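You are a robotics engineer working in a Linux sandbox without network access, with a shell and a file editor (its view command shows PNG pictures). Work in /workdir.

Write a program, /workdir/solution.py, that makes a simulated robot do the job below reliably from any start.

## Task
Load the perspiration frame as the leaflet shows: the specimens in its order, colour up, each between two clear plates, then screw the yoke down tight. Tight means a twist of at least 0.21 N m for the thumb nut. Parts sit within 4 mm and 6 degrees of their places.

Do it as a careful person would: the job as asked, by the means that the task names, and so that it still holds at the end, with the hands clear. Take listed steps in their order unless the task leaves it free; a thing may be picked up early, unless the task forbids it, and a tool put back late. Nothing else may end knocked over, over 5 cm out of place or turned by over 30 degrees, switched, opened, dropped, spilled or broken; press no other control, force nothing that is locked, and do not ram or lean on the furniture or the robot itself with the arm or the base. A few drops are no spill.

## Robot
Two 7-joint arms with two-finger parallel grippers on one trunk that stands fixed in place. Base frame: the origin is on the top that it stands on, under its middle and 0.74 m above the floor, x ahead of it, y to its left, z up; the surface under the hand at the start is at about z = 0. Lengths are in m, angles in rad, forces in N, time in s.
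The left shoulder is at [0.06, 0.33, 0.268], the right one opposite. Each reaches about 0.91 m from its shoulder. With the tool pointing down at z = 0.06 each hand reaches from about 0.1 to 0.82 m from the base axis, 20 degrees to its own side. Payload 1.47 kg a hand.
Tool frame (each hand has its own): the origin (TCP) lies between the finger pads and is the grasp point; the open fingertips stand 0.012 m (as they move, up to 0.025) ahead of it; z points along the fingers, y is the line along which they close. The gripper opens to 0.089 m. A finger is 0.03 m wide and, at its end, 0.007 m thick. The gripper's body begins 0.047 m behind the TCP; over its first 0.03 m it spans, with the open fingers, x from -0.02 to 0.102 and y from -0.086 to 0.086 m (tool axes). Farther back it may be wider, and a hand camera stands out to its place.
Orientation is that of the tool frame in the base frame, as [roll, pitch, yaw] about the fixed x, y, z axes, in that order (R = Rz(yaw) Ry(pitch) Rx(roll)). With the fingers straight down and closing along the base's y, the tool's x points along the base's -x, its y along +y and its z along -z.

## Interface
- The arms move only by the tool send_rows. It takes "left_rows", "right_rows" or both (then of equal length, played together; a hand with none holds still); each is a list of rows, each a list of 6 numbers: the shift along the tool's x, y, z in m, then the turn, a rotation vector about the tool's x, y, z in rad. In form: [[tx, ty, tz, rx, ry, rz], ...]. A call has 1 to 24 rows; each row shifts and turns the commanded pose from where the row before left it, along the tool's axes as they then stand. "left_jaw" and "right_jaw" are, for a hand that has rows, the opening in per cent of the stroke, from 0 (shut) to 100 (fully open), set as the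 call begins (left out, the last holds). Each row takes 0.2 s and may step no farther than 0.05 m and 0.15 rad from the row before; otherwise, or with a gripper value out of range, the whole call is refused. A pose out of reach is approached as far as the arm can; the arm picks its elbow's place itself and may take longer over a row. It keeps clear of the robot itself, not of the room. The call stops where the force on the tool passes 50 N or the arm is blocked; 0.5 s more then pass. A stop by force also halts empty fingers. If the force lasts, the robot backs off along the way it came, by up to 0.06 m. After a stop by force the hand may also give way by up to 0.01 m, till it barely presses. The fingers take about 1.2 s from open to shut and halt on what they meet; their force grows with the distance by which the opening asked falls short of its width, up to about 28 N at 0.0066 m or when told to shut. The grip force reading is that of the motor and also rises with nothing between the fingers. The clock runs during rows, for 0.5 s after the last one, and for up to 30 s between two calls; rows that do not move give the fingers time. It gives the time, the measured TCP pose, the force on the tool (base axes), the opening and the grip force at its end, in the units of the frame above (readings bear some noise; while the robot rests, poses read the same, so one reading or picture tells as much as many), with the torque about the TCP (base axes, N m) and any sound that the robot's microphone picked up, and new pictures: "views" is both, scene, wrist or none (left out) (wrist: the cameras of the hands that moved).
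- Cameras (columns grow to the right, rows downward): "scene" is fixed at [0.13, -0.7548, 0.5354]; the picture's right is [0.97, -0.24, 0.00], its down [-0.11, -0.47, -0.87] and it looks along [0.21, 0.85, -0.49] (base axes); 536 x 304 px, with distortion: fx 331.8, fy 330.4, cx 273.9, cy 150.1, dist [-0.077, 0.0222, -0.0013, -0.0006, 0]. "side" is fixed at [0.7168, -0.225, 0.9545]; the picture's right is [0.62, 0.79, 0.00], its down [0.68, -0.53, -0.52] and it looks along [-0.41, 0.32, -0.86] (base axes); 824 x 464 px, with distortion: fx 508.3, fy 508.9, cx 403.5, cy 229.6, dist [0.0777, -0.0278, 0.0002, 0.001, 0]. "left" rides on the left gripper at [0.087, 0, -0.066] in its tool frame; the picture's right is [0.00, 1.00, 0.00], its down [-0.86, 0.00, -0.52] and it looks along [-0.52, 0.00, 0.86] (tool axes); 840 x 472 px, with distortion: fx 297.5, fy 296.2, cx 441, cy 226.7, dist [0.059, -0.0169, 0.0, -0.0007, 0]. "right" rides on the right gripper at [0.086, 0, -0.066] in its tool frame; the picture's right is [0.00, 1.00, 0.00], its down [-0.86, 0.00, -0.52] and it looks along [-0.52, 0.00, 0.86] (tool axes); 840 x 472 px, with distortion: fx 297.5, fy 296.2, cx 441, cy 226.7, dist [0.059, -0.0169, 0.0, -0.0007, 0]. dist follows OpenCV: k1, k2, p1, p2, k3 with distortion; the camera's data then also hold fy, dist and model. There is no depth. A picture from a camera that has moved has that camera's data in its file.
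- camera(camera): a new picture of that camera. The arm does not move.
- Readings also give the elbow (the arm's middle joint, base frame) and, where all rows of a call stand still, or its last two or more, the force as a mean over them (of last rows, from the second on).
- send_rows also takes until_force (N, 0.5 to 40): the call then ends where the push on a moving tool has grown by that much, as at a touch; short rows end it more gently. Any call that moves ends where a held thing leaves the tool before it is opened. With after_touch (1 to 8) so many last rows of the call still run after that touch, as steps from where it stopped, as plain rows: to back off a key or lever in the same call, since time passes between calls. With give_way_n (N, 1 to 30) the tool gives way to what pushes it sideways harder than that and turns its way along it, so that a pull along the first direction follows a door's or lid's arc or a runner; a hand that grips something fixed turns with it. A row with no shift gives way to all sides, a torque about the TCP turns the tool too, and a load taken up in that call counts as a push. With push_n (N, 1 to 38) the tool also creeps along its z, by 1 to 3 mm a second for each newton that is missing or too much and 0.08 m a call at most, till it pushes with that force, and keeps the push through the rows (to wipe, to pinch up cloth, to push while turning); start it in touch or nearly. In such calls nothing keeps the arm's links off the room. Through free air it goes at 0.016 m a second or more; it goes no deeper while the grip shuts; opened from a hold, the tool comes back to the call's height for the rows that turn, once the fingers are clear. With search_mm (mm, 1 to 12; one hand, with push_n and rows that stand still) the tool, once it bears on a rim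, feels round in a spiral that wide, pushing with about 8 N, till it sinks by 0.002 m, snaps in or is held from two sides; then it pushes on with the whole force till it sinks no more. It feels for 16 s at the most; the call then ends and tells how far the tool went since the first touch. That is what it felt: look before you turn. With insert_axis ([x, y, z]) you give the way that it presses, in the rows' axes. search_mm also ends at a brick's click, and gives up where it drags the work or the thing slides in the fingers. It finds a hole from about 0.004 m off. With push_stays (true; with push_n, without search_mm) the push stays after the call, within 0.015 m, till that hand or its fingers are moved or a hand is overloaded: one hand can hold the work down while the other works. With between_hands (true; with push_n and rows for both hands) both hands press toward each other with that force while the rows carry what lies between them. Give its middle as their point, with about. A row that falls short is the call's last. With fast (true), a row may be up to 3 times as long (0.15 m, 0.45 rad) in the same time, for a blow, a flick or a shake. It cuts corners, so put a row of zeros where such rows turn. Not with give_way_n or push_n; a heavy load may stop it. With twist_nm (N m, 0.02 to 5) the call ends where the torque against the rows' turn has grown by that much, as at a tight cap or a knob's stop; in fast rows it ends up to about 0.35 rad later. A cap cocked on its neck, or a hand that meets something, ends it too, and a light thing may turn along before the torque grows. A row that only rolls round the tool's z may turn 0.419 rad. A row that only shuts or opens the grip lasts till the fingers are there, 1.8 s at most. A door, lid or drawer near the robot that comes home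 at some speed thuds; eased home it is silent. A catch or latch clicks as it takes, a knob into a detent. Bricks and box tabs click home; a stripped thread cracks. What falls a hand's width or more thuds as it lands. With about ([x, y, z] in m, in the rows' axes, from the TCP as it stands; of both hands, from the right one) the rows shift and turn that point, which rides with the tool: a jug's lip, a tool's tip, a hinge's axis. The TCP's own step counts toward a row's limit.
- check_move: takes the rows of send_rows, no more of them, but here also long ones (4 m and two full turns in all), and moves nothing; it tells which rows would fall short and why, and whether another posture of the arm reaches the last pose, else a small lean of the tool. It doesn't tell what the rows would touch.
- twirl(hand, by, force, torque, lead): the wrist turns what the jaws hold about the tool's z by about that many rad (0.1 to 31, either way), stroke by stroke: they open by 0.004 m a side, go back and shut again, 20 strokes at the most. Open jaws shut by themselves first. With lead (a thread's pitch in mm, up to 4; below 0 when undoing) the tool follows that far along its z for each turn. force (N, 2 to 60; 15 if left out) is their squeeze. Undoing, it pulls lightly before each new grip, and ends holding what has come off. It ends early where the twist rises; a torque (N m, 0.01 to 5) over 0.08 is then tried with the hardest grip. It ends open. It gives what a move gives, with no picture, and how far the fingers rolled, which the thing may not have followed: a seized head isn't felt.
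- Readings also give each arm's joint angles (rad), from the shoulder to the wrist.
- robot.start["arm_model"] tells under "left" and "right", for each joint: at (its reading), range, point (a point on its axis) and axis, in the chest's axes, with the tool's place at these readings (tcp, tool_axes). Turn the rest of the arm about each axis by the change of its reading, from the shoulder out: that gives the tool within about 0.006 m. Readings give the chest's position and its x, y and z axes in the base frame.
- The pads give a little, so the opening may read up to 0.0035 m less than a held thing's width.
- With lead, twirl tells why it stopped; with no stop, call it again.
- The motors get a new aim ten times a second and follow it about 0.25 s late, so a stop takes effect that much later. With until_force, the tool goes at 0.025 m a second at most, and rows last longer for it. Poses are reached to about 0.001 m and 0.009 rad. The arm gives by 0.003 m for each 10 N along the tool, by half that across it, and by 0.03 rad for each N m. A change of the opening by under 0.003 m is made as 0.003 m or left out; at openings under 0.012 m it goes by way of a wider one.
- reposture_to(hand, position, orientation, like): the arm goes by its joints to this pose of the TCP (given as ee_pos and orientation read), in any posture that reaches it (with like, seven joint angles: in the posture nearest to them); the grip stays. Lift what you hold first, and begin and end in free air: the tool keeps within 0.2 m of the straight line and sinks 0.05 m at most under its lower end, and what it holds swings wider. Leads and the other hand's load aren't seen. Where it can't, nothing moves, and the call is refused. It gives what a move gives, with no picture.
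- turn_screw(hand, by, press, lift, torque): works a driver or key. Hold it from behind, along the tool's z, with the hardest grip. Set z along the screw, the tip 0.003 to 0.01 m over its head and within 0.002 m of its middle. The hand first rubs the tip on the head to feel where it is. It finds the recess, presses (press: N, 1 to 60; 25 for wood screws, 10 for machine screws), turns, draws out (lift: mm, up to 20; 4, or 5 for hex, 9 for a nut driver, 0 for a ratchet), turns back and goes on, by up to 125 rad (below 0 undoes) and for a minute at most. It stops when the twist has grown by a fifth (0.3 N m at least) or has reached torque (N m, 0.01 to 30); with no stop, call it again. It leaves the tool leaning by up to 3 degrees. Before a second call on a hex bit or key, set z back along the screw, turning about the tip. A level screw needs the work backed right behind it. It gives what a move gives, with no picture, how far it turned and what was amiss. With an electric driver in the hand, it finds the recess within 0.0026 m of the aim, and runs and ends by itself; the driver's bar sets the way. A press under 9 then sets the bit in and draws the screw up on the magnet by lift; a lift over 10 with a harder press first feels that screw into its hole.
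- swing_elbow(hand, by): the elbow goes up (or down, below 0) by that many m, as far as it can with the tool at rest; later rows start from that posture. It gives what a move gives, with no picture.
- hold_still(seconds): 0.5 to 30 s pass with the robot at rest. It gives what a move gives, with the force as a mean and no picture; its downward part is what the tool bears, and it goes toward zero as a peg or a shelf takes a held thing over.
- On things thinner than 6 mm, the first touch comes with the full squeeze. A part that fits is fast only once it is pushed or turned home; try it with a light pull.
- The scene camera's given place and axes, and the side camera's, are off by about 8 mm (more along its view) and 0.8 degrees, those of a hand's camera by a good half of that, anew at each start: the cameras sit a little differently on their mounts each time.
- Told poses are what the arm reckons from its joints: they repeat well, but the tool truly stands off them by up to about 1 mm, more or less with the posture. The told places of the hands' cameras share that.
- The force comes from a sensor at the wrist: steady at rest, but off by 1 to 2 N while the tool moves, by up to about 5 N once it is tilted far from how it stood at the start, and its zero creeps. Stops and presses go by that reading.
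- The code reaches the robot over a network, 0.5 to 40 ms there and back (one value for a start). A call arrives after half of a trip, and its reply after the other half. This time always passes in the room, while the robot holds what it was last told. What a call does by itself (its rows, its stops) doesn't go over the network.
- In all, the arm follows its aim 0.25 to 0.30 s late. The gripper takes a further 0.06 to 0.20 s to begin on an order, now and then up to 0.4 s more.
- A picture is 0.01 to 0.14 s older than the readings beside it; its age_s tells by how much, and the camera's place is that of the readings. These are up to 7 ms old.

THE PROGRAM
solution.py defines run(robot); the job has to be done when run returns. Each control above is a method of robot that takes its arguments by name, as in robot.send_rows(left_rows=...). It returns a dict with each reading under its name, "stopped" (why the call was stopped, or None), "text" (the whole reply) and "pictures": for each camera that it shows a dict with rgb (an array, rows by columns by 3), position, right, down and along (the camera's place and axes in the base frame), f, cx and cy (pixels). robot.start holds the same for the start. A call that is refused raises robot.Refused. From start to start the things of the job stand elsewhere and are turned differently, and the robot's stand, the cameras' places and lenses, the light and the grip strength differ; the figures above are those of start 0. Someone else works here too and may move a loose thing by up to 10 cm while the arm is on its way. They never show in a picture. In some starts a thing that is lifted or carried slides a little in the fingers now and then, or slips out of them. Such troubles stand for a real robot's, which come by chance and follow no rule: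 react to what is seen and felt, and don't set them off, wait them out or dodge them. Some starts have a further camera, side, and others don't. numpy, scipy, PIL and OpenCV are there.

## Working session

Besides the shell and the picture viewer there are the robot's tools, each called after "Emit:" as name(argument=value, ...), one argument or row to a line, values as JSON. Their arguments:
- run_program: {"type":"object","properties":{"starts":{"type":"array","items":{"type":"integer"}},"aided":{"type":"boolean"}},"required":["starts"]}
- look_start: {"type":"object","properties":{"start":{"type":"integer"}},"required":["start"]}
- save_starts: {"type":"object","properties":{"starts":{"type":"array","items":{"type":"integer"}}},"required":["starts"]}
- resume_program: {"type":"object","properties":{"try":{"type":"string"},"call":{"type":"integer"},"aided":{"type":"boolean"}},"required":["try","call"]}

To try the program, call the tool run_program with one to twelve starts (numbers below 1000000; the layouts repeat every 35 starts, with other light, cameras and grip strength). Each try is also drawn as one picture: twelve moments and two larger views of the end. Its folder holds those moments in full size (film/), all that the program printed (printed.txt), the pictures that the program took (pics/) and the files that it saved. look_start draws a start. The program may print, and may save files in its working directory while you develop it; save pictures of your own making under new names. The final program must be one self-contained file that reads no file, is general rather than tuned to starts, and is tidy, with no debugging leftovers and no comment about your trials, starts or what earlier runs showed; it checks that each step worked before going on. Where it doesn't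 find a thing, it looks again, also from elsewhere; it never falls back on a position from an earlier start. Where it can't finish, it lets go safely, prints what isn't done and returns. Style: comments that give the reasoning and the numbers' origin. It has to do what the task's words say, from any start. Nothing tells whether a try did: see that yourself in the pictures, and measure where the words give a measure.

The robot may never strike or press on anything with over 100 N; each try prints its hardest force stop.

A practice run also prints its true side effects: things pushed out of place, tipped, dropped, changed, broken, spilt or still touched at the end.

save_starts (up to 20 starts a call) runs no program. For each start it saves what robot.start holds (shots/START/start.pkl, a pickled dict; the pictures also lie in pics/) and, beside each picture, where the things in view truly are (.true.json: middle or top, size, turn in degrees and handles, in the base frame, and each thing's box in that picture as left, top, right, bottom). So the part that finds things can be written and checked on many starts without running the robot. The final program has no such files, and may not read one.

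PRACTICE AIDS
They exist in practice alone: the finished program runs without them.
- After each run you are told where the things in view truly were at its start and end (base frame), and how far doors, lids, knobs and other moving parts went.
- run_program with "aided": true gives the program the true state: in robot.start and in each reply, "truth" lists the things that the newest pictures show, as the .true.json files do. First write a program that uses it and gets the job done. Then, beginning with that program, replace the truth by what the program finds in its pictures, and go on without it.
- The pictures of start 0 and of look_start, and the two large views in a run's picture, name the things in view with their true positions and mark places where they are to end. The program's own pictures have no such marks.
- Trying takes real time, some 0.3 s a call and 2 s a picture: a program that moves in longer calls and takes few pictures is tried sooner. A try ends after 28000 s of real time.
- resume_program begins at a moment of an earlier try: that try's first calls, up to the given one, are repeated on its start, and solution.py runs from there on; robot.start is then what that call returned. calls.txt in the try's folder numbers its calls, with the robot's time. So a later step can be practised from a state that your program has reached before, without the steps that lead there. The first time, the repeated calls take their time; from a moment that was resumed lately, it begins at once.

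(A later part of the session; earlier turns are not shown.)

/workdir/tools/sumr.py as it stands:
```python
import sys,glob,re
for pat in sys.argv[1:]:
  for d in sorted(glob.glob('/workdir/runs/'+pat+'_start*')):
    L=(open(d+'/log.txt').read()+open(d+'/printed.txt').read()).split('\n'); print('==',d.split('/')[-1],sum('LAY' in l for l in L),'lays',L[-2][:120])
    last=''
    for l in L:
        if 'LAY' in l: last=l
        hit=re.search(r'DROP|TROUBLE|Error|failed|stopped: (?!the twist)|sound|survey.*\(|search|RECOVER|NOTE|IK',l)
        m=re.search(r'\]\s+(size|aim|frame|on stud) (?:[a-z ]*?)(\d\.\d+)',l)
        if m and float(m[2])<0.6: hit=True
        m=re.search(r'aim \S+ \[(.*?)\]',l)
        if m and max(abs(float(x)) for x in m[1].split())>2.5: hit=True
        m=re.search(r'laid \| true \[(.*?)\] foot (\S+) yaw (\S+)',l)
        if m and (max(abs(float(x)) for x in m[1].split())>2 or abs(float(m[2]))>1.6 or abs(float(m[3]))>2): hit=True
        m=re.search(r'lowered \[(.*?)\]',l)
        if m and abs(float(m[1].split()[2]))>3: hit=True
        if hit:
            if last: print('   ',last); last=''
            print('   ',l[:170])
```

Emit:
run_program(
  starts=[4,10,22,15,26,20,21,24],
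  aided=true,
)

```text
start 4: the program crashed; ended at 598 s after 324 calls; force stops 0; side effects: none; picture: runs/026_start4/film.png
truly, at the start (base frame, m): frame base middle [0.525, -0.111, 0.045], turned 104.0 degrees; acrylic plate middle [0.372, -0.099, 0.015], turned 109.0 degrees; webbing specimen middle [0.818, -0.094, 0.013], turned 108.0 degrees; acrylic plate middle [0.287, -0.128, 0.015], turned 109.0 degrees; webbing specimen middle [0.679, -0.138, 0.013], turned 108.0 degrees; acrylic plate middle [0.201, -0.157, 0.015], turned 109.0 degrees; webbing specimen middle [0.887, -0.071, 0.013], turned 108.0 degrees; acrylic plate middle [0.263, 0.129, 0.015], turned 90.0 degrees; webbing specimen middle [0.748, -0.116, 0.013], turned 108.0 degrees; acrylic plate middle [0.173, 0.13, 0.015], turned 90.0 degrees; pressure plate middle [0.353, 0.129, 0.023], turned 90.0 degrees; yoke bar middle [0.542, 0.041, 0.004], turned -163.0 degrees; thumb nut middle [0.723, 0.037, 0.008], turned -1.0 degrees; thumb nut middle [0.637, 0.123, 0.008], turned 28.0 degrees; plate rest middle [0.263, 0.129, 0.006], turned 0.0 degrees; plate rest middle [0.287, -0.128, 0.006], turned 19.0 degrees
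truly, at the end (base frame, m): frame base middle [0.525, -0.111, 0.045], turned 104.0 degrees; acrylic plate middle [0.524, -0.111, 0.031], turned 104.0 degrees; webbing specimen middle [0.524, -0.111, 0.02], turned 104.0 degrees; acrylic plate middle [0.525, -0.11, 0.017], turned 103.0 degrees; webbing specimen middle [0.524, -0.11, 0.028], turned 103.0 degrees; acrylic plate middle [0.201, -0.157, 0.015], turned 109.0 degrees; webbing specimen middle [0.829, -0.093, 0.013], turned 108.0 degrees; acrylic plate middle [0.524, -0.111, 0.024], turned 103.0 degrees; webbing specimen middle [0.694, -0.292, 0.001], turned 109.0 degrees; acrylic plate middle [0.173, 0.13, 0.015], turned 90.0 degrees; pressure plate middle [0.353, 0.129, 0.023], turned 90.0 degrees; yoke bar middle [0.542, 0.041, 0.004], turned -163.0 degrees; thumb nut middle [0.723, 0.037, 0.008], turned -1.0 degrees; thumb nut middle [0.637, 0.123, 0.008], turned 28.0 degrees; plate rest middle [0.726, -0.125, 0.006], turned 18.0 degrees; plate rest middle [0.287, -0.128, 0.006], turned 19.0 degrees
^^^^^^^^^^^^^^^^^^^^^^^^^^^^^
        self.strain(arm, part.place) for arm in self.pilot.arms)))
        ^^^^^^^^^^^^^^^^^^^^^^^^^^^^^^^^^^^^^^^^^^^^^^^^^^^^^^^^^^
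  File "solution.py", line 1733, in draw_near
    self.set_aside(self.fetch(other.kind, 0))
                   ~~~~~~~~~~^^^^^^^^^^^^^^^
  File "solution.py", line 1654, in fetch
    self.draw_near(min(self.known(kind), key=lambda part: min(
    ~~~~~~~~~~~~~~^^^^^^^^^^^^^^^^^^^^^^^^^^^^^^^^^^^^^^^^^^^^
        self.strain(arm, part.place) for arm in self.pilot.arms)))
        ^^^^^^^^^^^^^^^^^^^^^^^^^^^^^^^^^^^^^^^^^^^^^^^^^^^^^^^^^^
  File "solution.py", line 1733, in draw_near
    self.set_aside(self.fetch(other.kind, 0))
                   ~~~~~~~~~~^^^^^^^^^^^^^^^
  File "solution.py", line 1652, in fetch
    arm, part, hold = self.approach(kind, x, dice)
                      ~~~~~~~~~~~~~^^^^^^^^^^^^^^^
  File "solution.py", line 1583, in approach
    if not self.pilot.in_reach(arm, picks, gap):
           ~~~~~~~~~~~~~~~~~~~^^^^^^^^^^^^^^^^^
  File "solution.py", line 551, in in_reach
    return any(self.judge(arm, postures, gap, alone=True) < np.inf
               for poses in options for postures in arm.through(poses))
  File "solution.py", line 552, in <genexpr>
    for poses in options for postures in arm.through(poses))
                                         ~~~~~~~~~~~^^^^^^^
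  File "solution.py", line 314, in through
    for joints in self.postures(poses[first]):
                  ~~~~~~~~~~~~~^^^^^^^^^^^^^^
  File "solution.py", line 302, in postures
    joints = self.solve(pose, seed, rounds=30, locked=4)
  File "solution.py", line 262, in solve
    0.3 * rotation_vector(pose[:3, :3] @ tool[:3, :3].T)]
          ~~~~~~~~~~~~~~~^^^^^^^^^^^^^^^^^^^^^^^^^^^^^^^
  File "solution.py", line 82, in rotation_vector
    return Rotation.from_matrix(matrix).as_rotvec()
           ~~~~~~~~~~~~~~~~~~~~^^^^^^^^
  File "scipy/spatial/transform/_rotation.pyx", line 1140, in scipy.spatial.transform._rotation.Rotation.from_matrix
    t, result_t = _commonType(a)
                  ~~~~~~~~~~~^^^
    if isComplexType(type_):
       ~~~~~~~~~~~~~^^^^^^^
RecursionError: maximum recursion depth exceeded

start 10: the program crashed; ended at 569 s after 323 calls; force stops 0; side effects: none; picture: runs/026_start10/film.png
truly, at the start (base frame, m): frame base middle [0.458, -0.153, 0.045], turned -7.0 degrees; acrylic plate middle [0.284, -0.118, 0.015], turned 79.0 degrees; webbing specimen middle [0.761, -0.065, 0.013], turned 90.0 degrees; acrylic plate middle [0.195, -0.101, 0.015], turned 79.0 degrees; webbing specimen middle [0.615, -0.065, 0.013], turned 90.0 degrees; acrylic plate middle [0.107, -0.085, 0.015], turned 79.0 degrees; webbing specimen middle [0.834, -0.065, 0.013], turned 90.0 degrees; acrylic plate middle [0.204, 0.119, 0.015], turned 92.0 degrees; webbing specimen middle [0.688, -0.065, 0.013], turned 90.0 degrees; acrylic plate middle [0.114, 0.117, 0.015], turned 92.0 degrees; pressure plate middle [0.312, 0.111, 0.023], turned 73.0 degrees; yoke bar middle [0.477, 0.079, 0.004], turned -166.0 degrees; thumb nut middle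 [0.676, 0.124, 0.008], turned 117.0 degrees; thumb nut middle [0.606, -0.203, 0.008], turned -19.0 degrees; leaflet middle [0.578, 0.3, 0.133], turned -1.0 degrees; plate rest middle [0.204, 0.119, 0.006], turned 2.0 degrees
truly, at the end (base frame, m): frame base middle [0.458, -0.153, 0.045], turned -7.0 degrees; acrylic plate middle [0.458, -0.154, 0.031], turned 173.0 degrees; webbing specimen middle [0.459, -0.154, 0.02], turned 173.0 degrees; acrylic plate middle [0.458, -0.154, 0.017], turned 173.0 degrees; webbing specimen middle [0.459, -0.153, 0.028], turned 173.0 degrees; acrylic plate middle [0.107, -0.085, 0.015], turned 79.0 degrees; webbing specimen middle [0.803, -0.066, 0.013], turned 90.0 degrees; acrylic plate middle [0.458, -0.154, 0.024], turned -7.0 degrees; webbing specimen middle [0.502, -0.028, 0.001], turned 90.0 degrees; acrylic plate middle [0.114, 0.117, 0.015], turned 92.0 degrees; pressure plate middle [0.312, 0.111, 0.023], turned 73.0 degrees; yoke bar middle [0.477, 0.079, 0.004], turned -166.0 degrees; thumb nut middle [0.676, 0.124, 0.008], turned 117.0 degrees; thumb nut middle [0.606, -0.203, 0.008], turned -19.0 degrees; plate rest middle [0.695, -0.066, 0.006], turned 0.0 degrees; plate rest middle [0.195, -0.101, 0.006], turned -11.0 degrees
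^^^^^^^^^^^^^^^^^^^^^^^^^^^^^
        self.strain(arm, part.place) for arm in self.pilot.arms)))
        ^^^^^^^^^^^^^^^^^^^^^^^^^^^^^^^^^^^^^^^^^^^^^^^^^^^^^^^^^^
  File "solution.py", line 1733, in draw_near
    self.set_aside(self.fetch(other.kind, 0))
                   ~~~~~~~~~~^^^^^^^^^^^^^^^
  File "solution.py", line 1654, in fetch
    self.draw_near(min(self.known(kind), key=lambda part: min(
    ~~~~~~~~~~~~~~^^^^^^^^^^^^^^^^^^^^^^^^^^^^^^^^^^^^^^^^^^^^
        self.strain(arm, part.place) for arm in self.pilot.arms)))
        ^^^^^^^^^^^^^^^^^^^^^^^^^^^^^^^^^^^^^^^^^^^^^^^^^^^^^^^^^^
  File "solution.py", line 1733, in draw_near
    self.set_aside(self.fetch(other.kind, 0))
                   ~~~~~~~~~~^^^^^^^^^^^^^^^
  File "solution.py", line 1652, in fetch
    arm, part, hold = self.approach(kind, x, dice)
                      ~~~~~~~~~~~~~^^^^^^^^^^^^^^^
  File "solution.py", line 1583, in approach
    if not self.pilot.in_reach(arm, picks, gap):
           ~~~~~~~~~~~~~~~~~~~^^^^^^^^^^^^^^^^^
  File "solution.py", line 551, in in_reach
    return any(self.judge(arm, postures, gap, alone=True) < np.inf
               for poses in options for postures in arm.through(poses))
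  File "solution.py", line 552, in <genexpr>
    for poses in options for postures in arm.through(poses))
                                         ~~~~~~~~~~~^^^^^^^
  File "solution.py", line 314, in through
    for joints in self.postures(poses[first]):
                  ~~~~~~~~~~~~~^^^^^^^^^^^^^^
  File "solution.py", line 302, in postures
    joints = self.solve(pose, seed, rounds=30, locked=4)
  File "solution.py", line 262, in solve
    0.3 * rotation_vector(pose[:3, :3] @ tool[:3, :3].T)]
          ~~~~~~~~~~~~~~~^^^^^^^^^^^^^^^^^^^^^^^^^^^^^^^
  File "solution.py", line 82, in rotation_vector
    return Rotation.from_matrix(matrix).as_rotvec()
           ~~~~~~~~~~~~~~~~~~~~^^^^^^^^
  File "scipy/spatial/transform/_rotation.pyx", line 1140, in scipy.spatial.transform._rotation.Rotation.from_matrix
    t, result_t = _commonType(a)
                  ~~~~~~~~~~~^^^
    if isComplexType(type_):
       ~~~~~~~~~~~~~^^^^^^^
RecursionError: maximum recursion depth exceeded

start 22: the program ran to its end; ended at 1521 s after 651 calls; force stops 0; side effects: none; picture: runs/026_start22/film.png
truly, at the start (base frame, m): frame base middle [0.434, -0.002, 0.045], turned 3.0 degrees; acrylic plate middle [0.598, 0.173, 0.015], turned -88.0 degrees; webbing specimen middle [0.144, 0.15, 0.013], turned -65.0 degrees; acrylic plate middle [0.688, 0.176, 0.015], turned -88.0 degrees; webbing specimen middle [0.276, 0.213, 0.013], turned -65.0 degrees; acrylic plate middle [0.777, 0.18, 0.015], turned -88.0 degrees; webbing specimen middle [0.079, 0.118, 0.013], turned -65.0 degrees; acrylic plate middle [0.712, -0.112, 0.015], turned -100.0 degrees; webbing specimen middle [0.21, 0.181, 0.013], turned -65.0 degrees; acrylic plate middle [0.8, -0.127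, 0.015], turned -100.0 degrees; pressure plate middle [0.623, -0.097, 0.023], turned -100.0 degrees; yoke bar middle [0.368, -0.132, 0.004], turned 23.0 degrees; thumb nut middle [0.211, -0.064, 0.008], turned 78.0 degrees; thumb nut middle [0.476, 0.115, 0.008], turned 47.0 degrees; leaflet middle [0.382, -0.306, 0.133], turned -178.0 degrees; plate rest middle [0.712, -0.112, 0.006], turned 170.0 degrees
truly, at the end (base frame, m): frame base middle [0.433, -0.002, 0.045], turned 3.0 degrees; acrylic plate middle [0.434, -0.002, 0.016], turned -177.0 degrees; webbing specimen middle [0.434, -0.003, 0.02], turned 3.0 degrees; acrylic plate middle [0.434, -0.003, 0.024], turned -177.0 degrees; webbing specimen middle [0.434, -0.002, 0.028], turned 3.0 degrees; acrylic plate middle [0.434, -0.002, 0.039], turned -177.0 degrees; webbing specimen middle [0.434, -0.002, 0.035], turned 3.0 degrees; acrylic plate middle [0.434, -0.002, 0.031], turned 3.0 degrees; webbing specimen middle [0.433, -0.003, 0.042], turned -176.0 degrees; acrylic plate middle [0.432, -0.002, 0.046], turned 3.0 degrees; pressure plate middle [0.434, -0.002, 0.06], turned 3.0 degrees; yoke bar middle [0.433, -0.002, 0.074], turned 3.0 degrees; thumb nut middle [0.371, -0.006, 0.086], turned -170.0 degrees; thumb nut middle [0.496, 0.001, 0.086], turned 144.0 degrees; leaflet middle [0.383, -0.319, 0.133], turned -175.0 degrees
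DONE
real 1309

start 15: the program ran to its end; ended at 1692 s after 961 calls; force stops 0; side effects: none; picture: runs/026_start15/film.png
truly, at the start (base frame, m): frame base middle [0.181, 0.148, 0.045], turned 159.0 degrees; acrylic plate middle [0.188, 0.343, 0.015], turned -4.0 degrees; webbing specimen middle [0.184, -0.153, 0.013], turned -21.0 degrees; acrylic plate middle [0.194, 0.433, 0.015], turned -4.0 degrees; webbing specimen middle [0.236, -0.016, 0.013], turned -21.0 degrees; acrylic plate middle [0.201, 0.522, 0.015], turned -4.0 degrees; webbing specimen middle [0.159, -0.221, 0.013], turned -21.0 degrees; acrylic plate middle [0.453, 0.453, 0.015], turned 12.0 degrees; webbing specimen middle [0.21, -0.085, 0.013], turned -21.0 degrees; acrylic plate middle [0.433, 0.541, 0.015], turned 12.0 degrees; pressure plate middle [0.472, 0.365, 0.023], turned 12.0 degrees; yoke bar middle [0.45, 0.064, 0.004], turned -74.0 degrees; thumb nut middle [0.365, -0.221, 0.008], turned 147.0 degrees; thumb nut middle [0.458, 0.239, 0.008], turned -40.0 degrees; leaflet middle [0.646, 0.058, 0.133], turned -92.0 degrees; plate rest middle [0.453, 0.453, 0.006], turned -78.0 degrees
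truly, at the end (base frame, m): frame base middle [0.181, 0.148, 0.045], turned 159.0 degrees; acrylic plate middle [0.188, 0.343, 0.015], turned -4.0 degrees; webbing specimen middle [0.184, -0.153, 0.013], turned -21.0 degrees; acrylic plate middle [0.194, 0.433, 0.015], turned -4.0 degrees; webbing specimen middle [0.236, -0.016, 0.013], turned -21.0 degrees; acrylic plate middle [0.201, 0.522, 0.015], turned -4.0 degrees; webbing specimen middle [0.159, -0.221, 0.013], turned -21.0 degrees; acrylic plate middle [0.453, 0.453, 0.015], turned 12.0 degrees; webbing specimen middle [0.21, -0.085, 0.013], turned -21.0 degrees; acrylic plate middle [0.258, 0.206, 0.003], turned -17.0 degrees; pressure plate middle [0.472, 0.365, 0.023], turned 12.0 degrees; yoke bar middle [0.45, 0.064, 0.004], turned -74.0 degrees; thumb nut middle [0.365, -0.221, 0.008], turned 147.0 degrees; thumb nut middle [0.458, 0.239, 0.008], turned -40.0 degrees; plate rest middle [0.194, 0.433, 0.006], turned -94.0 degrees; plate rest middle [0.453, 0.453, 0.006], turned -78.0 degrees
the clear plate doesn't go into the frame; looking again
the clear plate has slipped out of the fingers; looking again
a clear plate can't be picked up; looking again
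a clear plate can't be picked up; looking again
a clear plate can't be picked up; looking again
TROUBLE a clear plate can't be picked up
real 1328

start 26: the program ran to its end; ended at 1249 s after 680 calls; force stops 0; side effects: none; picture: runs/026_start26/film.png
truly, at the start (base frame, m): frame base middle [0.222, 0.264, 0.045], turned 145.0 degrees; acrylic plate middle [0.095, 0.454, 0.015], turned -24.0 degrees; webbing specimen middle [0.184, -0.059, 0.013], turned -13.0 degrees; acrylic plate middle [0.132, 0.536, 0.015], turned -24.0 degrees; webbing specimen middle [0.217, 0.084, 0.013], turned -13.0 degrees; acrylic plate middle [0.169, 0.618, 0.015], turned -24.0 degrees; webbing specimen middle [0.167, -0.13, 0.013], turned -13.0 degrees; acrylic plate middle [0.423, 0.498, 0.015], turned -4.0 degrees; webbing specimen middle [0.201, 0.013, 0.013], turned -13.0 degrees; acrylic plate middle [0.429, 0.588, 0.015], turned -4.0 degrees; pressure plate middle [0.397, 0.407, 0.023], turned 5.0 degrees; yoke bar middle [0.382, -0.034, 0.004], turned -172.0 degrees; thumb nut middle [0.373, 0.168, 0.008], turned -136.0 degrees; thumb nut middle [0.413, -0.161, 0.008], turned 140.0 degrees; leaflet middle [0.606, 0.13, 0.133], turned -90.0 degrees; plate rest middle [0.423, 0.498, 0.006], turned -94.0 degrees
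truly, at the end (base frame, m): frame base middle [0.222, 0.264, 0.045], turned 145.0 degrees; acrylic plate middle [0.095, 0.454, 0.015], turned -24.0 degrees; webbing specimen middle [0.184, -0.059, 0.013], turned -13.0 degrees; acrylic plate middle [0.132, 0.536, 0.015], turned -24.0 degrees; webbing specimen middle [0.217, 0.084, 0.013], turned -13.0 degrees; acrylic plate middle [0.169, 0.618, 0.015], turned -24.0 degrees; webbing specimen middle [0.167, -0.13, 0.013], turned -13.0 degrees; acrylic plate middle [0.414, 0.244, 0.014], turned 48.0 degrees; webbing specimen middle [0.201, 0.013, 0.013], turned -13.0 degrees; acrylic plate middle [0.388, 0.283, 0.022], turned -51.0 degrees; pressure plate middle [0.405, 0.334, 0.023], turned -3.0 degrees; yoke bar middle [0.382, -0.034, 0.004], turned -172.0 degrees; thumb nut middle [0.373, 0.168, 0.008], turned -136.0 degrees; thumb nut middle [0.413, -0.161, 0.008], turned 140.0 degrees; plate rest middle [0.132, 0.536, 0.006], turned -114.0 degrees; plate rest middle [0.426, 0.412, 0.006], turned -93.0 degrees
the left hand finds no way there; looking again
the left hand finds no way there; looking again
the clear plate has slipped out of the fingers; looking again
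a clear plate can't be picked up; looking again
a clear plate can't be picked up; looking again
TROUBLE the left hand finds no way there
real 1027

start 20: the program ran to its end; ended at 1360 s after 597 calls; force stops 0; side effects: none; picture: runs/026_start20/film.png
truly, at the start (base frame, m): frame base middle [0.332, -0.208, 0.045], turned 21.0 degrees; acrylic plate middle [0.197, -0.035, 0.015], turned 6.0 degrees; webbing specimen middle [0.326, -0.52, 0.013], turned 3.0 degrees; acrylic plate middle [0.188, 0.055, 0.015], turned 6.0 degrees; webbing specimen middle [0.319, -0.374, 0.013], turned 3.0 degrees; acrylic plate middle [0.179, 0.144, 0.015], turned 6.0 degrees; webbing specimen middle [0.329, -0.593, 0.013], turned 3.0 degrees; acrylic plate middle [0.429, 0.124, 0.015], turned -7.0 degrees; webbing specimen middle [0.322, -0.447, 0.013], turned 3.0 degrees; acrylic plate middle [0.441, 0.213, 0.015], turned -7.0 degrees; pressure plate middle [0.426, 0.04, 0.023], turned 178.0 degrees; yoke bar middle [0.166, -0.464, 0.004], turned 70.0 degrees; thumb nut middle [0.433, -0.318, 0.008], turned -101.0 degrees; thumb nut middle [0.413, -0.382, 0.008], turned 153.0 degrees; plate rest middle [0.188, 0.055, 0.006], turned -84.0 degrees; plate rest middle [0.429, 0.124, 0.006], turned -97.0 degrees
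truly, at the end (base frame, m): frame base middle [0.331, -0.207, 0.045], turned 21.0 degrees; acrylic plate middle [0.332, -0.208, 0.024], turned 21.0 degrees; webbing specimen middle [0.333, -0.207, 0.02], turned 21.0 degrees; acrylic plate middle [0.331, -0.206, 0.016], turned -159.0 degrees; webbing specimen middle [0.332, -0.207, 0.028], turned 21.0 degrees; acrylic plate middle [0.331, -0.207, 0.046], turned 21.0 degrees; webbing specimen middle [0.332, -0.207, 0.035], turned 21.0 degrees; acrylic plate middle [0.332, -0.206, 0.031], turned -159.0 degrees; webbing specimen middle [0.332, -0.207, 0.042], turned 21.0 degrees; acrylic plate middle [0.332, -0.206, 0.039], turned 21.0 degrees; pressure plate middle [0.331, -0.206, 0.059], turned -160.0 degrees; yoke bar middle [0.331, -0.207, 0.074], turned -160.0 degrees; thumb nut middle [0.39, -0.185, 0.086], turned -157.0 degrees; thumb nut middle [0.273, -0.229, 0.086], turned -173.0 degrees; plate rest middle [0.324, -0.484, 0.006], turned -87.0 degrees
DONE
real 1120

start 21: the program ran to its end; ended at 534 s after 363 calls; force stops 0; side effects: none; picture: runs/026_start21/film.png
truly, at the start (base frame, m): frame base middle [0.239, 0.262, 0.045], turned -72.0 degrees; acrylic plate middle [0.197, 0.446, 0.015], turned -13.0 degrees; webbing specimen middle [0.38, -0.04, 0.013], turned -3.0 degrees; acrylic plate middle [0.217, 0.533, 0.015], turned -13.0 degrees; webbing specimen middle [0.388, 0.106, 0.013], turned -3.0 degrees; acrylic plate middle [0.237, 0.621, 0.015], turned -13.0 degrees; webbing specimen middle [0.375, -0.113, 0.013], turned -3.0 degrees; acrylic plate middle [0.443, 0.497, 0.015], turned -6.0 degrees; webbing specimen middle [0.384, 0.033, 0.013], turned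 -3.0 degrees; acrylic plate middle [0.452, 0.586, 0.015], turned -6.0 degrees; pressure plate middle [0.433, 0.407, 0.023], turned -6.0 degrees; yoke bar middle [0.367, 0.258, 0.004], turned 92.0 degrees; thumb nut middle [0.484, 0.195, 0.008], turned -31.0 degrees; thumb nut middle [0.541, -0.103, 0.008], turned 80.0 degrees; plate rest middle [0.382, -0.004, 0.006], turned -93.0 degrees; plate rest middle [0.443, 0.497, 0.006], turned -96.0 degrees
truly, at the end (base frame, m): frame base middle [0.239, 0.262, 0.045], turned -72.0 degrees; acrylic plate middle [0.197, 0.446, 0.015], turned -13.0 degrees; webbing specimen middle [0.308, 0.176, 0.01], turned -122.0 degrees; acrylic plate middle [0.217, 0.533, 0.015], turned -13.0 degrees; webbing specimen middle [0.388, 0.106, 0.013], turned -3.0 degrees; acrylic plate middle [0.237, 0.621, 0.015], turned -13.0 degrees; webbing specimen middle [0.375, -0.113, 0.013], turned -3.0 degrees; acrylic plate middle [0.443, 0.497, 0.015], turned -6.0 degrees; webbing specimen middle [0.384, 0.033, 0.013], turned -3.0 degrees; acrylic plate middle [0.239, 0.263, 0.017], turned 107.0 degrees; pressure plate middle [0.433, 0.407, 0.023], turned -6.0 degrees; yoke bar middle [0.367, 0.258, 0.004], turned 92.0 degrees; thumb nut middle [0.484, 0.195, 0.008], turned -31.0 degrees; thumb nut middle [0.541, -0.103, 0.008], turned 80.0 degrees; plate rest middle [0.217, 0.533, 0.006], turned -103.0 degrees; plate rest middle [0.443, 0.497, 0.006], turned -96.0 degrees
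the left hand finds no way there; looking again
the clear plate doesn't go into the frame; looking again
the red specimen has slipped out of the fingers; looking again
TROUBLE no red specimen is to be seen
real 454

start 24: the program ran to its end; ended at 1999 s after 845 calls; force stops 0; side effects: none; picture: runs/026_start24/film.png
truly, at the start (base frame, m): frame base middle [0.207, -0.19, 0.045], turned 176.0 degrees; acrylic plate middle [0.154, -0.024, 0.015], turned -9.0 degrees; webbing specimen middle [0.258, -0.482, 0.013], turned -21.0 degrees; acrylic plate middle [0.168, 0.064, 0.015], turned -9.0 degrees; webbing specimen middle [0.309, -0.345, 0.013], turned -21.0 degrees; acrylic plate middle [0.182, 0.153, 0.015], turned -9.0 degrees; webbing specimen middle [0.232, -0.55, 0.013], turned -21.0 degrees; acrylic plate middle [0.459, 0.083, 0.015], turned 3.0 degrees; webbing specimen middle [0.283, -0.414, 0.013], turned -21.0 degrees; acrylic plate middle [0.454, 0.173, 0.015], turned 3.0 degrees; pressure plate middle [0.455, -0.023, 0.023], turned 61.0 degrees; yoke bar middle [0.408, -0.237, 0.004], turned -94.0 degrees; thumb nut middle [0.443, -0.375, 0.008], turned -89.0 degrees; thumb nut middle [0.411, -0.531, 0.008], turned -4.0 degrees; plate rest middle [0.168, 0.064, 0.006], turned -99.0 degrees; plate rest middle [0.459, 0.083, 0.006], turned -87.0 degrees
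truly, at the end (base frame, m): frame base middle [0.204, -0.179, 0.045], turned 168.0 degrees; acrylic plate middle [0.205, -0.18, 0.024], turned 168.0 degrees; webbing specimen middle [0.205, -0.179, 0.02], turned -12.0 degrees; acrylic plate middle [0.204, -0.179, 0.016], turned 168.0 degrees; webbing specimen middle [0.203, -0.18, 0.028], turned -11.0 degrees; acrylic plate middle [0.204, -0.178, 0.046], turned -12.0 degrees; webbing specimen middle [0.204, -0.179, 0.035], turned 168.0 degrees; acrylic plate middle [0.205, -0.178, 0.031], turned 168.0 degrees; webbing specimen middle [0.203, -0.179, 0.042], turned -12.0 degrees; acrylic plate middle [0.205, -0.179, 0.039], turned 168.0 degrees; pressure plate middle [0.204, -0.179, 0.06], turned 168.0 degrees; yoke bar middle [0.204, -0.179, 0.074], turned -13.0 degrees; thumb nut middle [0.265, -0.192, 0.086], turned -145.0 degrees; thumb nut middle [0.143, -0.165, 0.086], turned -176.0 degrees; plate rest middle [0.27, -0.448, 0.006], turned -111.0 degrees
the clear plate has slipped out of the fingers; looking again
the blue specimen has slipped out of the fingers; looking again
the clear plate has slipped out of the fingers; looking again
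the frame isn't where it was; looking again
a nut isn't found on its stud; looking again
DONE
real 1538
```

```bash
cd /workdir; python3 tools/sumr.py 026 > /tmp/s.txt; awk '/^==/{p=($2~/start(4|10|22|20)$/)} p' /tmp/s.txt | cut -c1-175
```

```text
== 026_start10 6 lays RecursionError: maximum recursion depth exceeded
    [24] LAY clear plate
    [42]   size clear plate 0.5 [ 0.3 -0.3 -0.1  0.1 -0.1 -0. ] | true [0.  0.7] foot 0.1 yaw -0.1 tilt 0
    [43]   NOTE look again clear plate
    [56]   RECOVER clear plate 2.42 [267.6 -17.3  11.5] [-0.  0.] | true [0.4 0. ] foot 0.5 yaw -0.2 tilt 0
    [98] LAY red specimen
    [127]   NOTE set aside [501.3 -27.2   1.5] 0.0242
    [139]   RECOVER green specimen 2.64 [ -27.4 -129.2    0.5] [-0.  0.] | true [-0.4 -0.6] foot -0.2 yaw 0.5 tilt 0
    [151]   RECOVER red specimen 2.76 [-289.8 -124.6   12. ] [ 0. -1.] | true [-0.5  0.2] foot 0.2 yaw -0.1 tilt 0
    [156]   NOTE slide red specimen True [-47.68  -4.83   0.  ] [794.4 -64.5  37.9 174.4  -0.   44.5] [ 0.37  0.78  0.03  1.33 -0.37  0.59  0.66] | true [-0.5  0.2] foot 0.2 
    [237] LAY blue specimen
    [240]   size blue specimen 0.0 [-3.2 -5.9 -0.4 -0.   0.  -1.2] | true [-1.1 37.1] foot 0.4 yaw 1.2 tilt 0
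    [241]   NOTE look again blue specimen
    [323] LAY yellow specimen
    RecursionError: maximum recursion depth exceeded
== 026_start20 13 lays real 1120
    [413] LAY yoke
    [421]   IK right 8 [-2.38 -0.62  1.09  2.26 -2.57 -1.26  0.38] [-2.09 -0.76  0.81  2.77 -2.52 -1.04  0.18] [-1.9  -0.63  0.72  2.75 -2.64 -0.96  0.38]
== 026_start22 13 lays real 1309
    [80] LAY red specimen
    [84]   IK left 3 [ 0.46 -1.19  0.68  2.99  0.65  1.32 -0.55] [ 0.52 -0.97  0.92  3.11  0.91  0.99 -0.58] [ 1.93 -1.21 -1.13  3.08 -1.11  1.24  0.74]
    [276] LAY clear plate
    [285]   RECOVER clear plate 2.51 [354.4 162.3  10.6] [-0. -2.] | true [-0.3  0.7] foot 1.8 yaw -0.3 tilt 0
    [290]   NOTE slide clear plate True [-32.45  -6.43   0.  ] [820.1 180.3  36.3 174.4  -0.   44.5] [ 0.35  0.75 -0.17  1.43 -0.01  0.48  0.26] | true [-0.3  0.7] foot 1.8 y
    [335] LAY green specimen
    [339]   IK left 3 [ 0.21 -1.05  0.6   2.97  0.55  1.2  -0.8 ] [ 0.24 -0.79  0.78  3.09  0.74  0.83 -0.83] [ 0.44 -0.72  0.52  3.12  0.52  0.73 -0.68]
    [364] LAY clear plate
    [381]   RECOVER clear plate 2.36 [ 359.8 -146.7   10.4] [-2. -1.] | true [1.2 1.2] foot 1.8 yaw 0.7 tilt 0
    [386]   NOTE slide clear plate True [-70.11   9.46   0.  ] [ 837.1 -133.3   35.9  166.4  -10.9   60.7] [ 0.24  0.81  0.06  1.36 -0.79  0.43  1.04] | true [1.2 1.2] foot 1
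    [431] LAY pressure plate
    [436]   size pressure plate 0.51 [-0.7  0.5  0.4  0.  -0.1  0.1] | true [1.3 0.4] foot -0.4 yaw 0.1 tilt 0
    [437]   NOTE look again pressure plate
    [450]   frame 0.54 [-2.7  2.9 -3.8  0.2] | true [ 2.8 -2.3] foot 3.3 yaw -0.1 tilt 0
    [450]   RECOVER pressure plate 2.61 [ 183.4 -109.    12.4] [-1.  0.] | true [0.7 0.5] foot 0.0 yaw 0.0 tilt 0
    [462]   aim 0.57 [-0.7 -0.2 -0.2  0.2  0.1 -0.4] 0.57 [-0.7 -0.2 -0.2  0.4  0.1 -0.4] | true [0.1 0.9] foot 0.2 yaw 0.0 tilt 0
    [488] LAY yoke
    [514]   lowered [-0.1 -0.   5.2  0.1  0.1  0.5]
== 026_start4 6 lays RecursionError: maximum recursion depth exceeded
    [83] LAY red specimen
    [109]   RECOVER green specimen 2.62 [ -59.9 -217.4   14.4] [ 0. -1.] | true [-0.1  0.2] foot -0.4 yaw 0.3 tilt 0
    [112]   NOTE slide green specimen True [-14.84  -8.81   0.  ] [ 779.6 -105.1   38.5 -167.8  -27.7  -42.8] [ 0.51  0.68 -0.25  1.56  0.35  0.43 -0.27] | true [-0.1  0.2] f
    [130]   NOTE set aside [ 693.2 -291.8    1.3] 0.0241
    [142]   RECOVER green specimen 2.68 [-218.6 -123.     2.4] [-0. -1.] | true [-0.   0.6] foot -0.3 yaw 0.7 tilt 0
    [151]   RECOVER red specimen 2.7 [ -55.6 -286.7   14.2] [ 1. -0.] | true [-0.3  0.7] foot -0.2 yaw 0.1 tilt 0
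    [153]   IK right 14 [ 1.03  0.99 -1.26  1.2   0.94  1.29  3.06] [ 2.86  1.11 -2.36  2.59  0.69  1.53  2.72] [ 2.67  1.29 -2.3   2.56  0.8   1.69  2.58]
    [156]   NOTE slide red specimen True [-81.33 -30.47   0.  ] [ 840.5  -86.7   37.9 -161.1  -26.6  -58.8] [ 0.27  0.83  0.04  1.4  -0.    0.21 -0.04] | true [-0.3  0.7] foo
    [239] LAY blue specimen
    [242]   size blue specimen 0.0 [-8.6 -0.  -4.1  0.   0.  -1. ] | true [10.9 57.9] foot 4.1 yaw -0.7 tilt 0
    [243]   NOTE look again blue specimen
    [324] LAY yellow specimen
    RecursionError: maximum recursion depth exceeded
```

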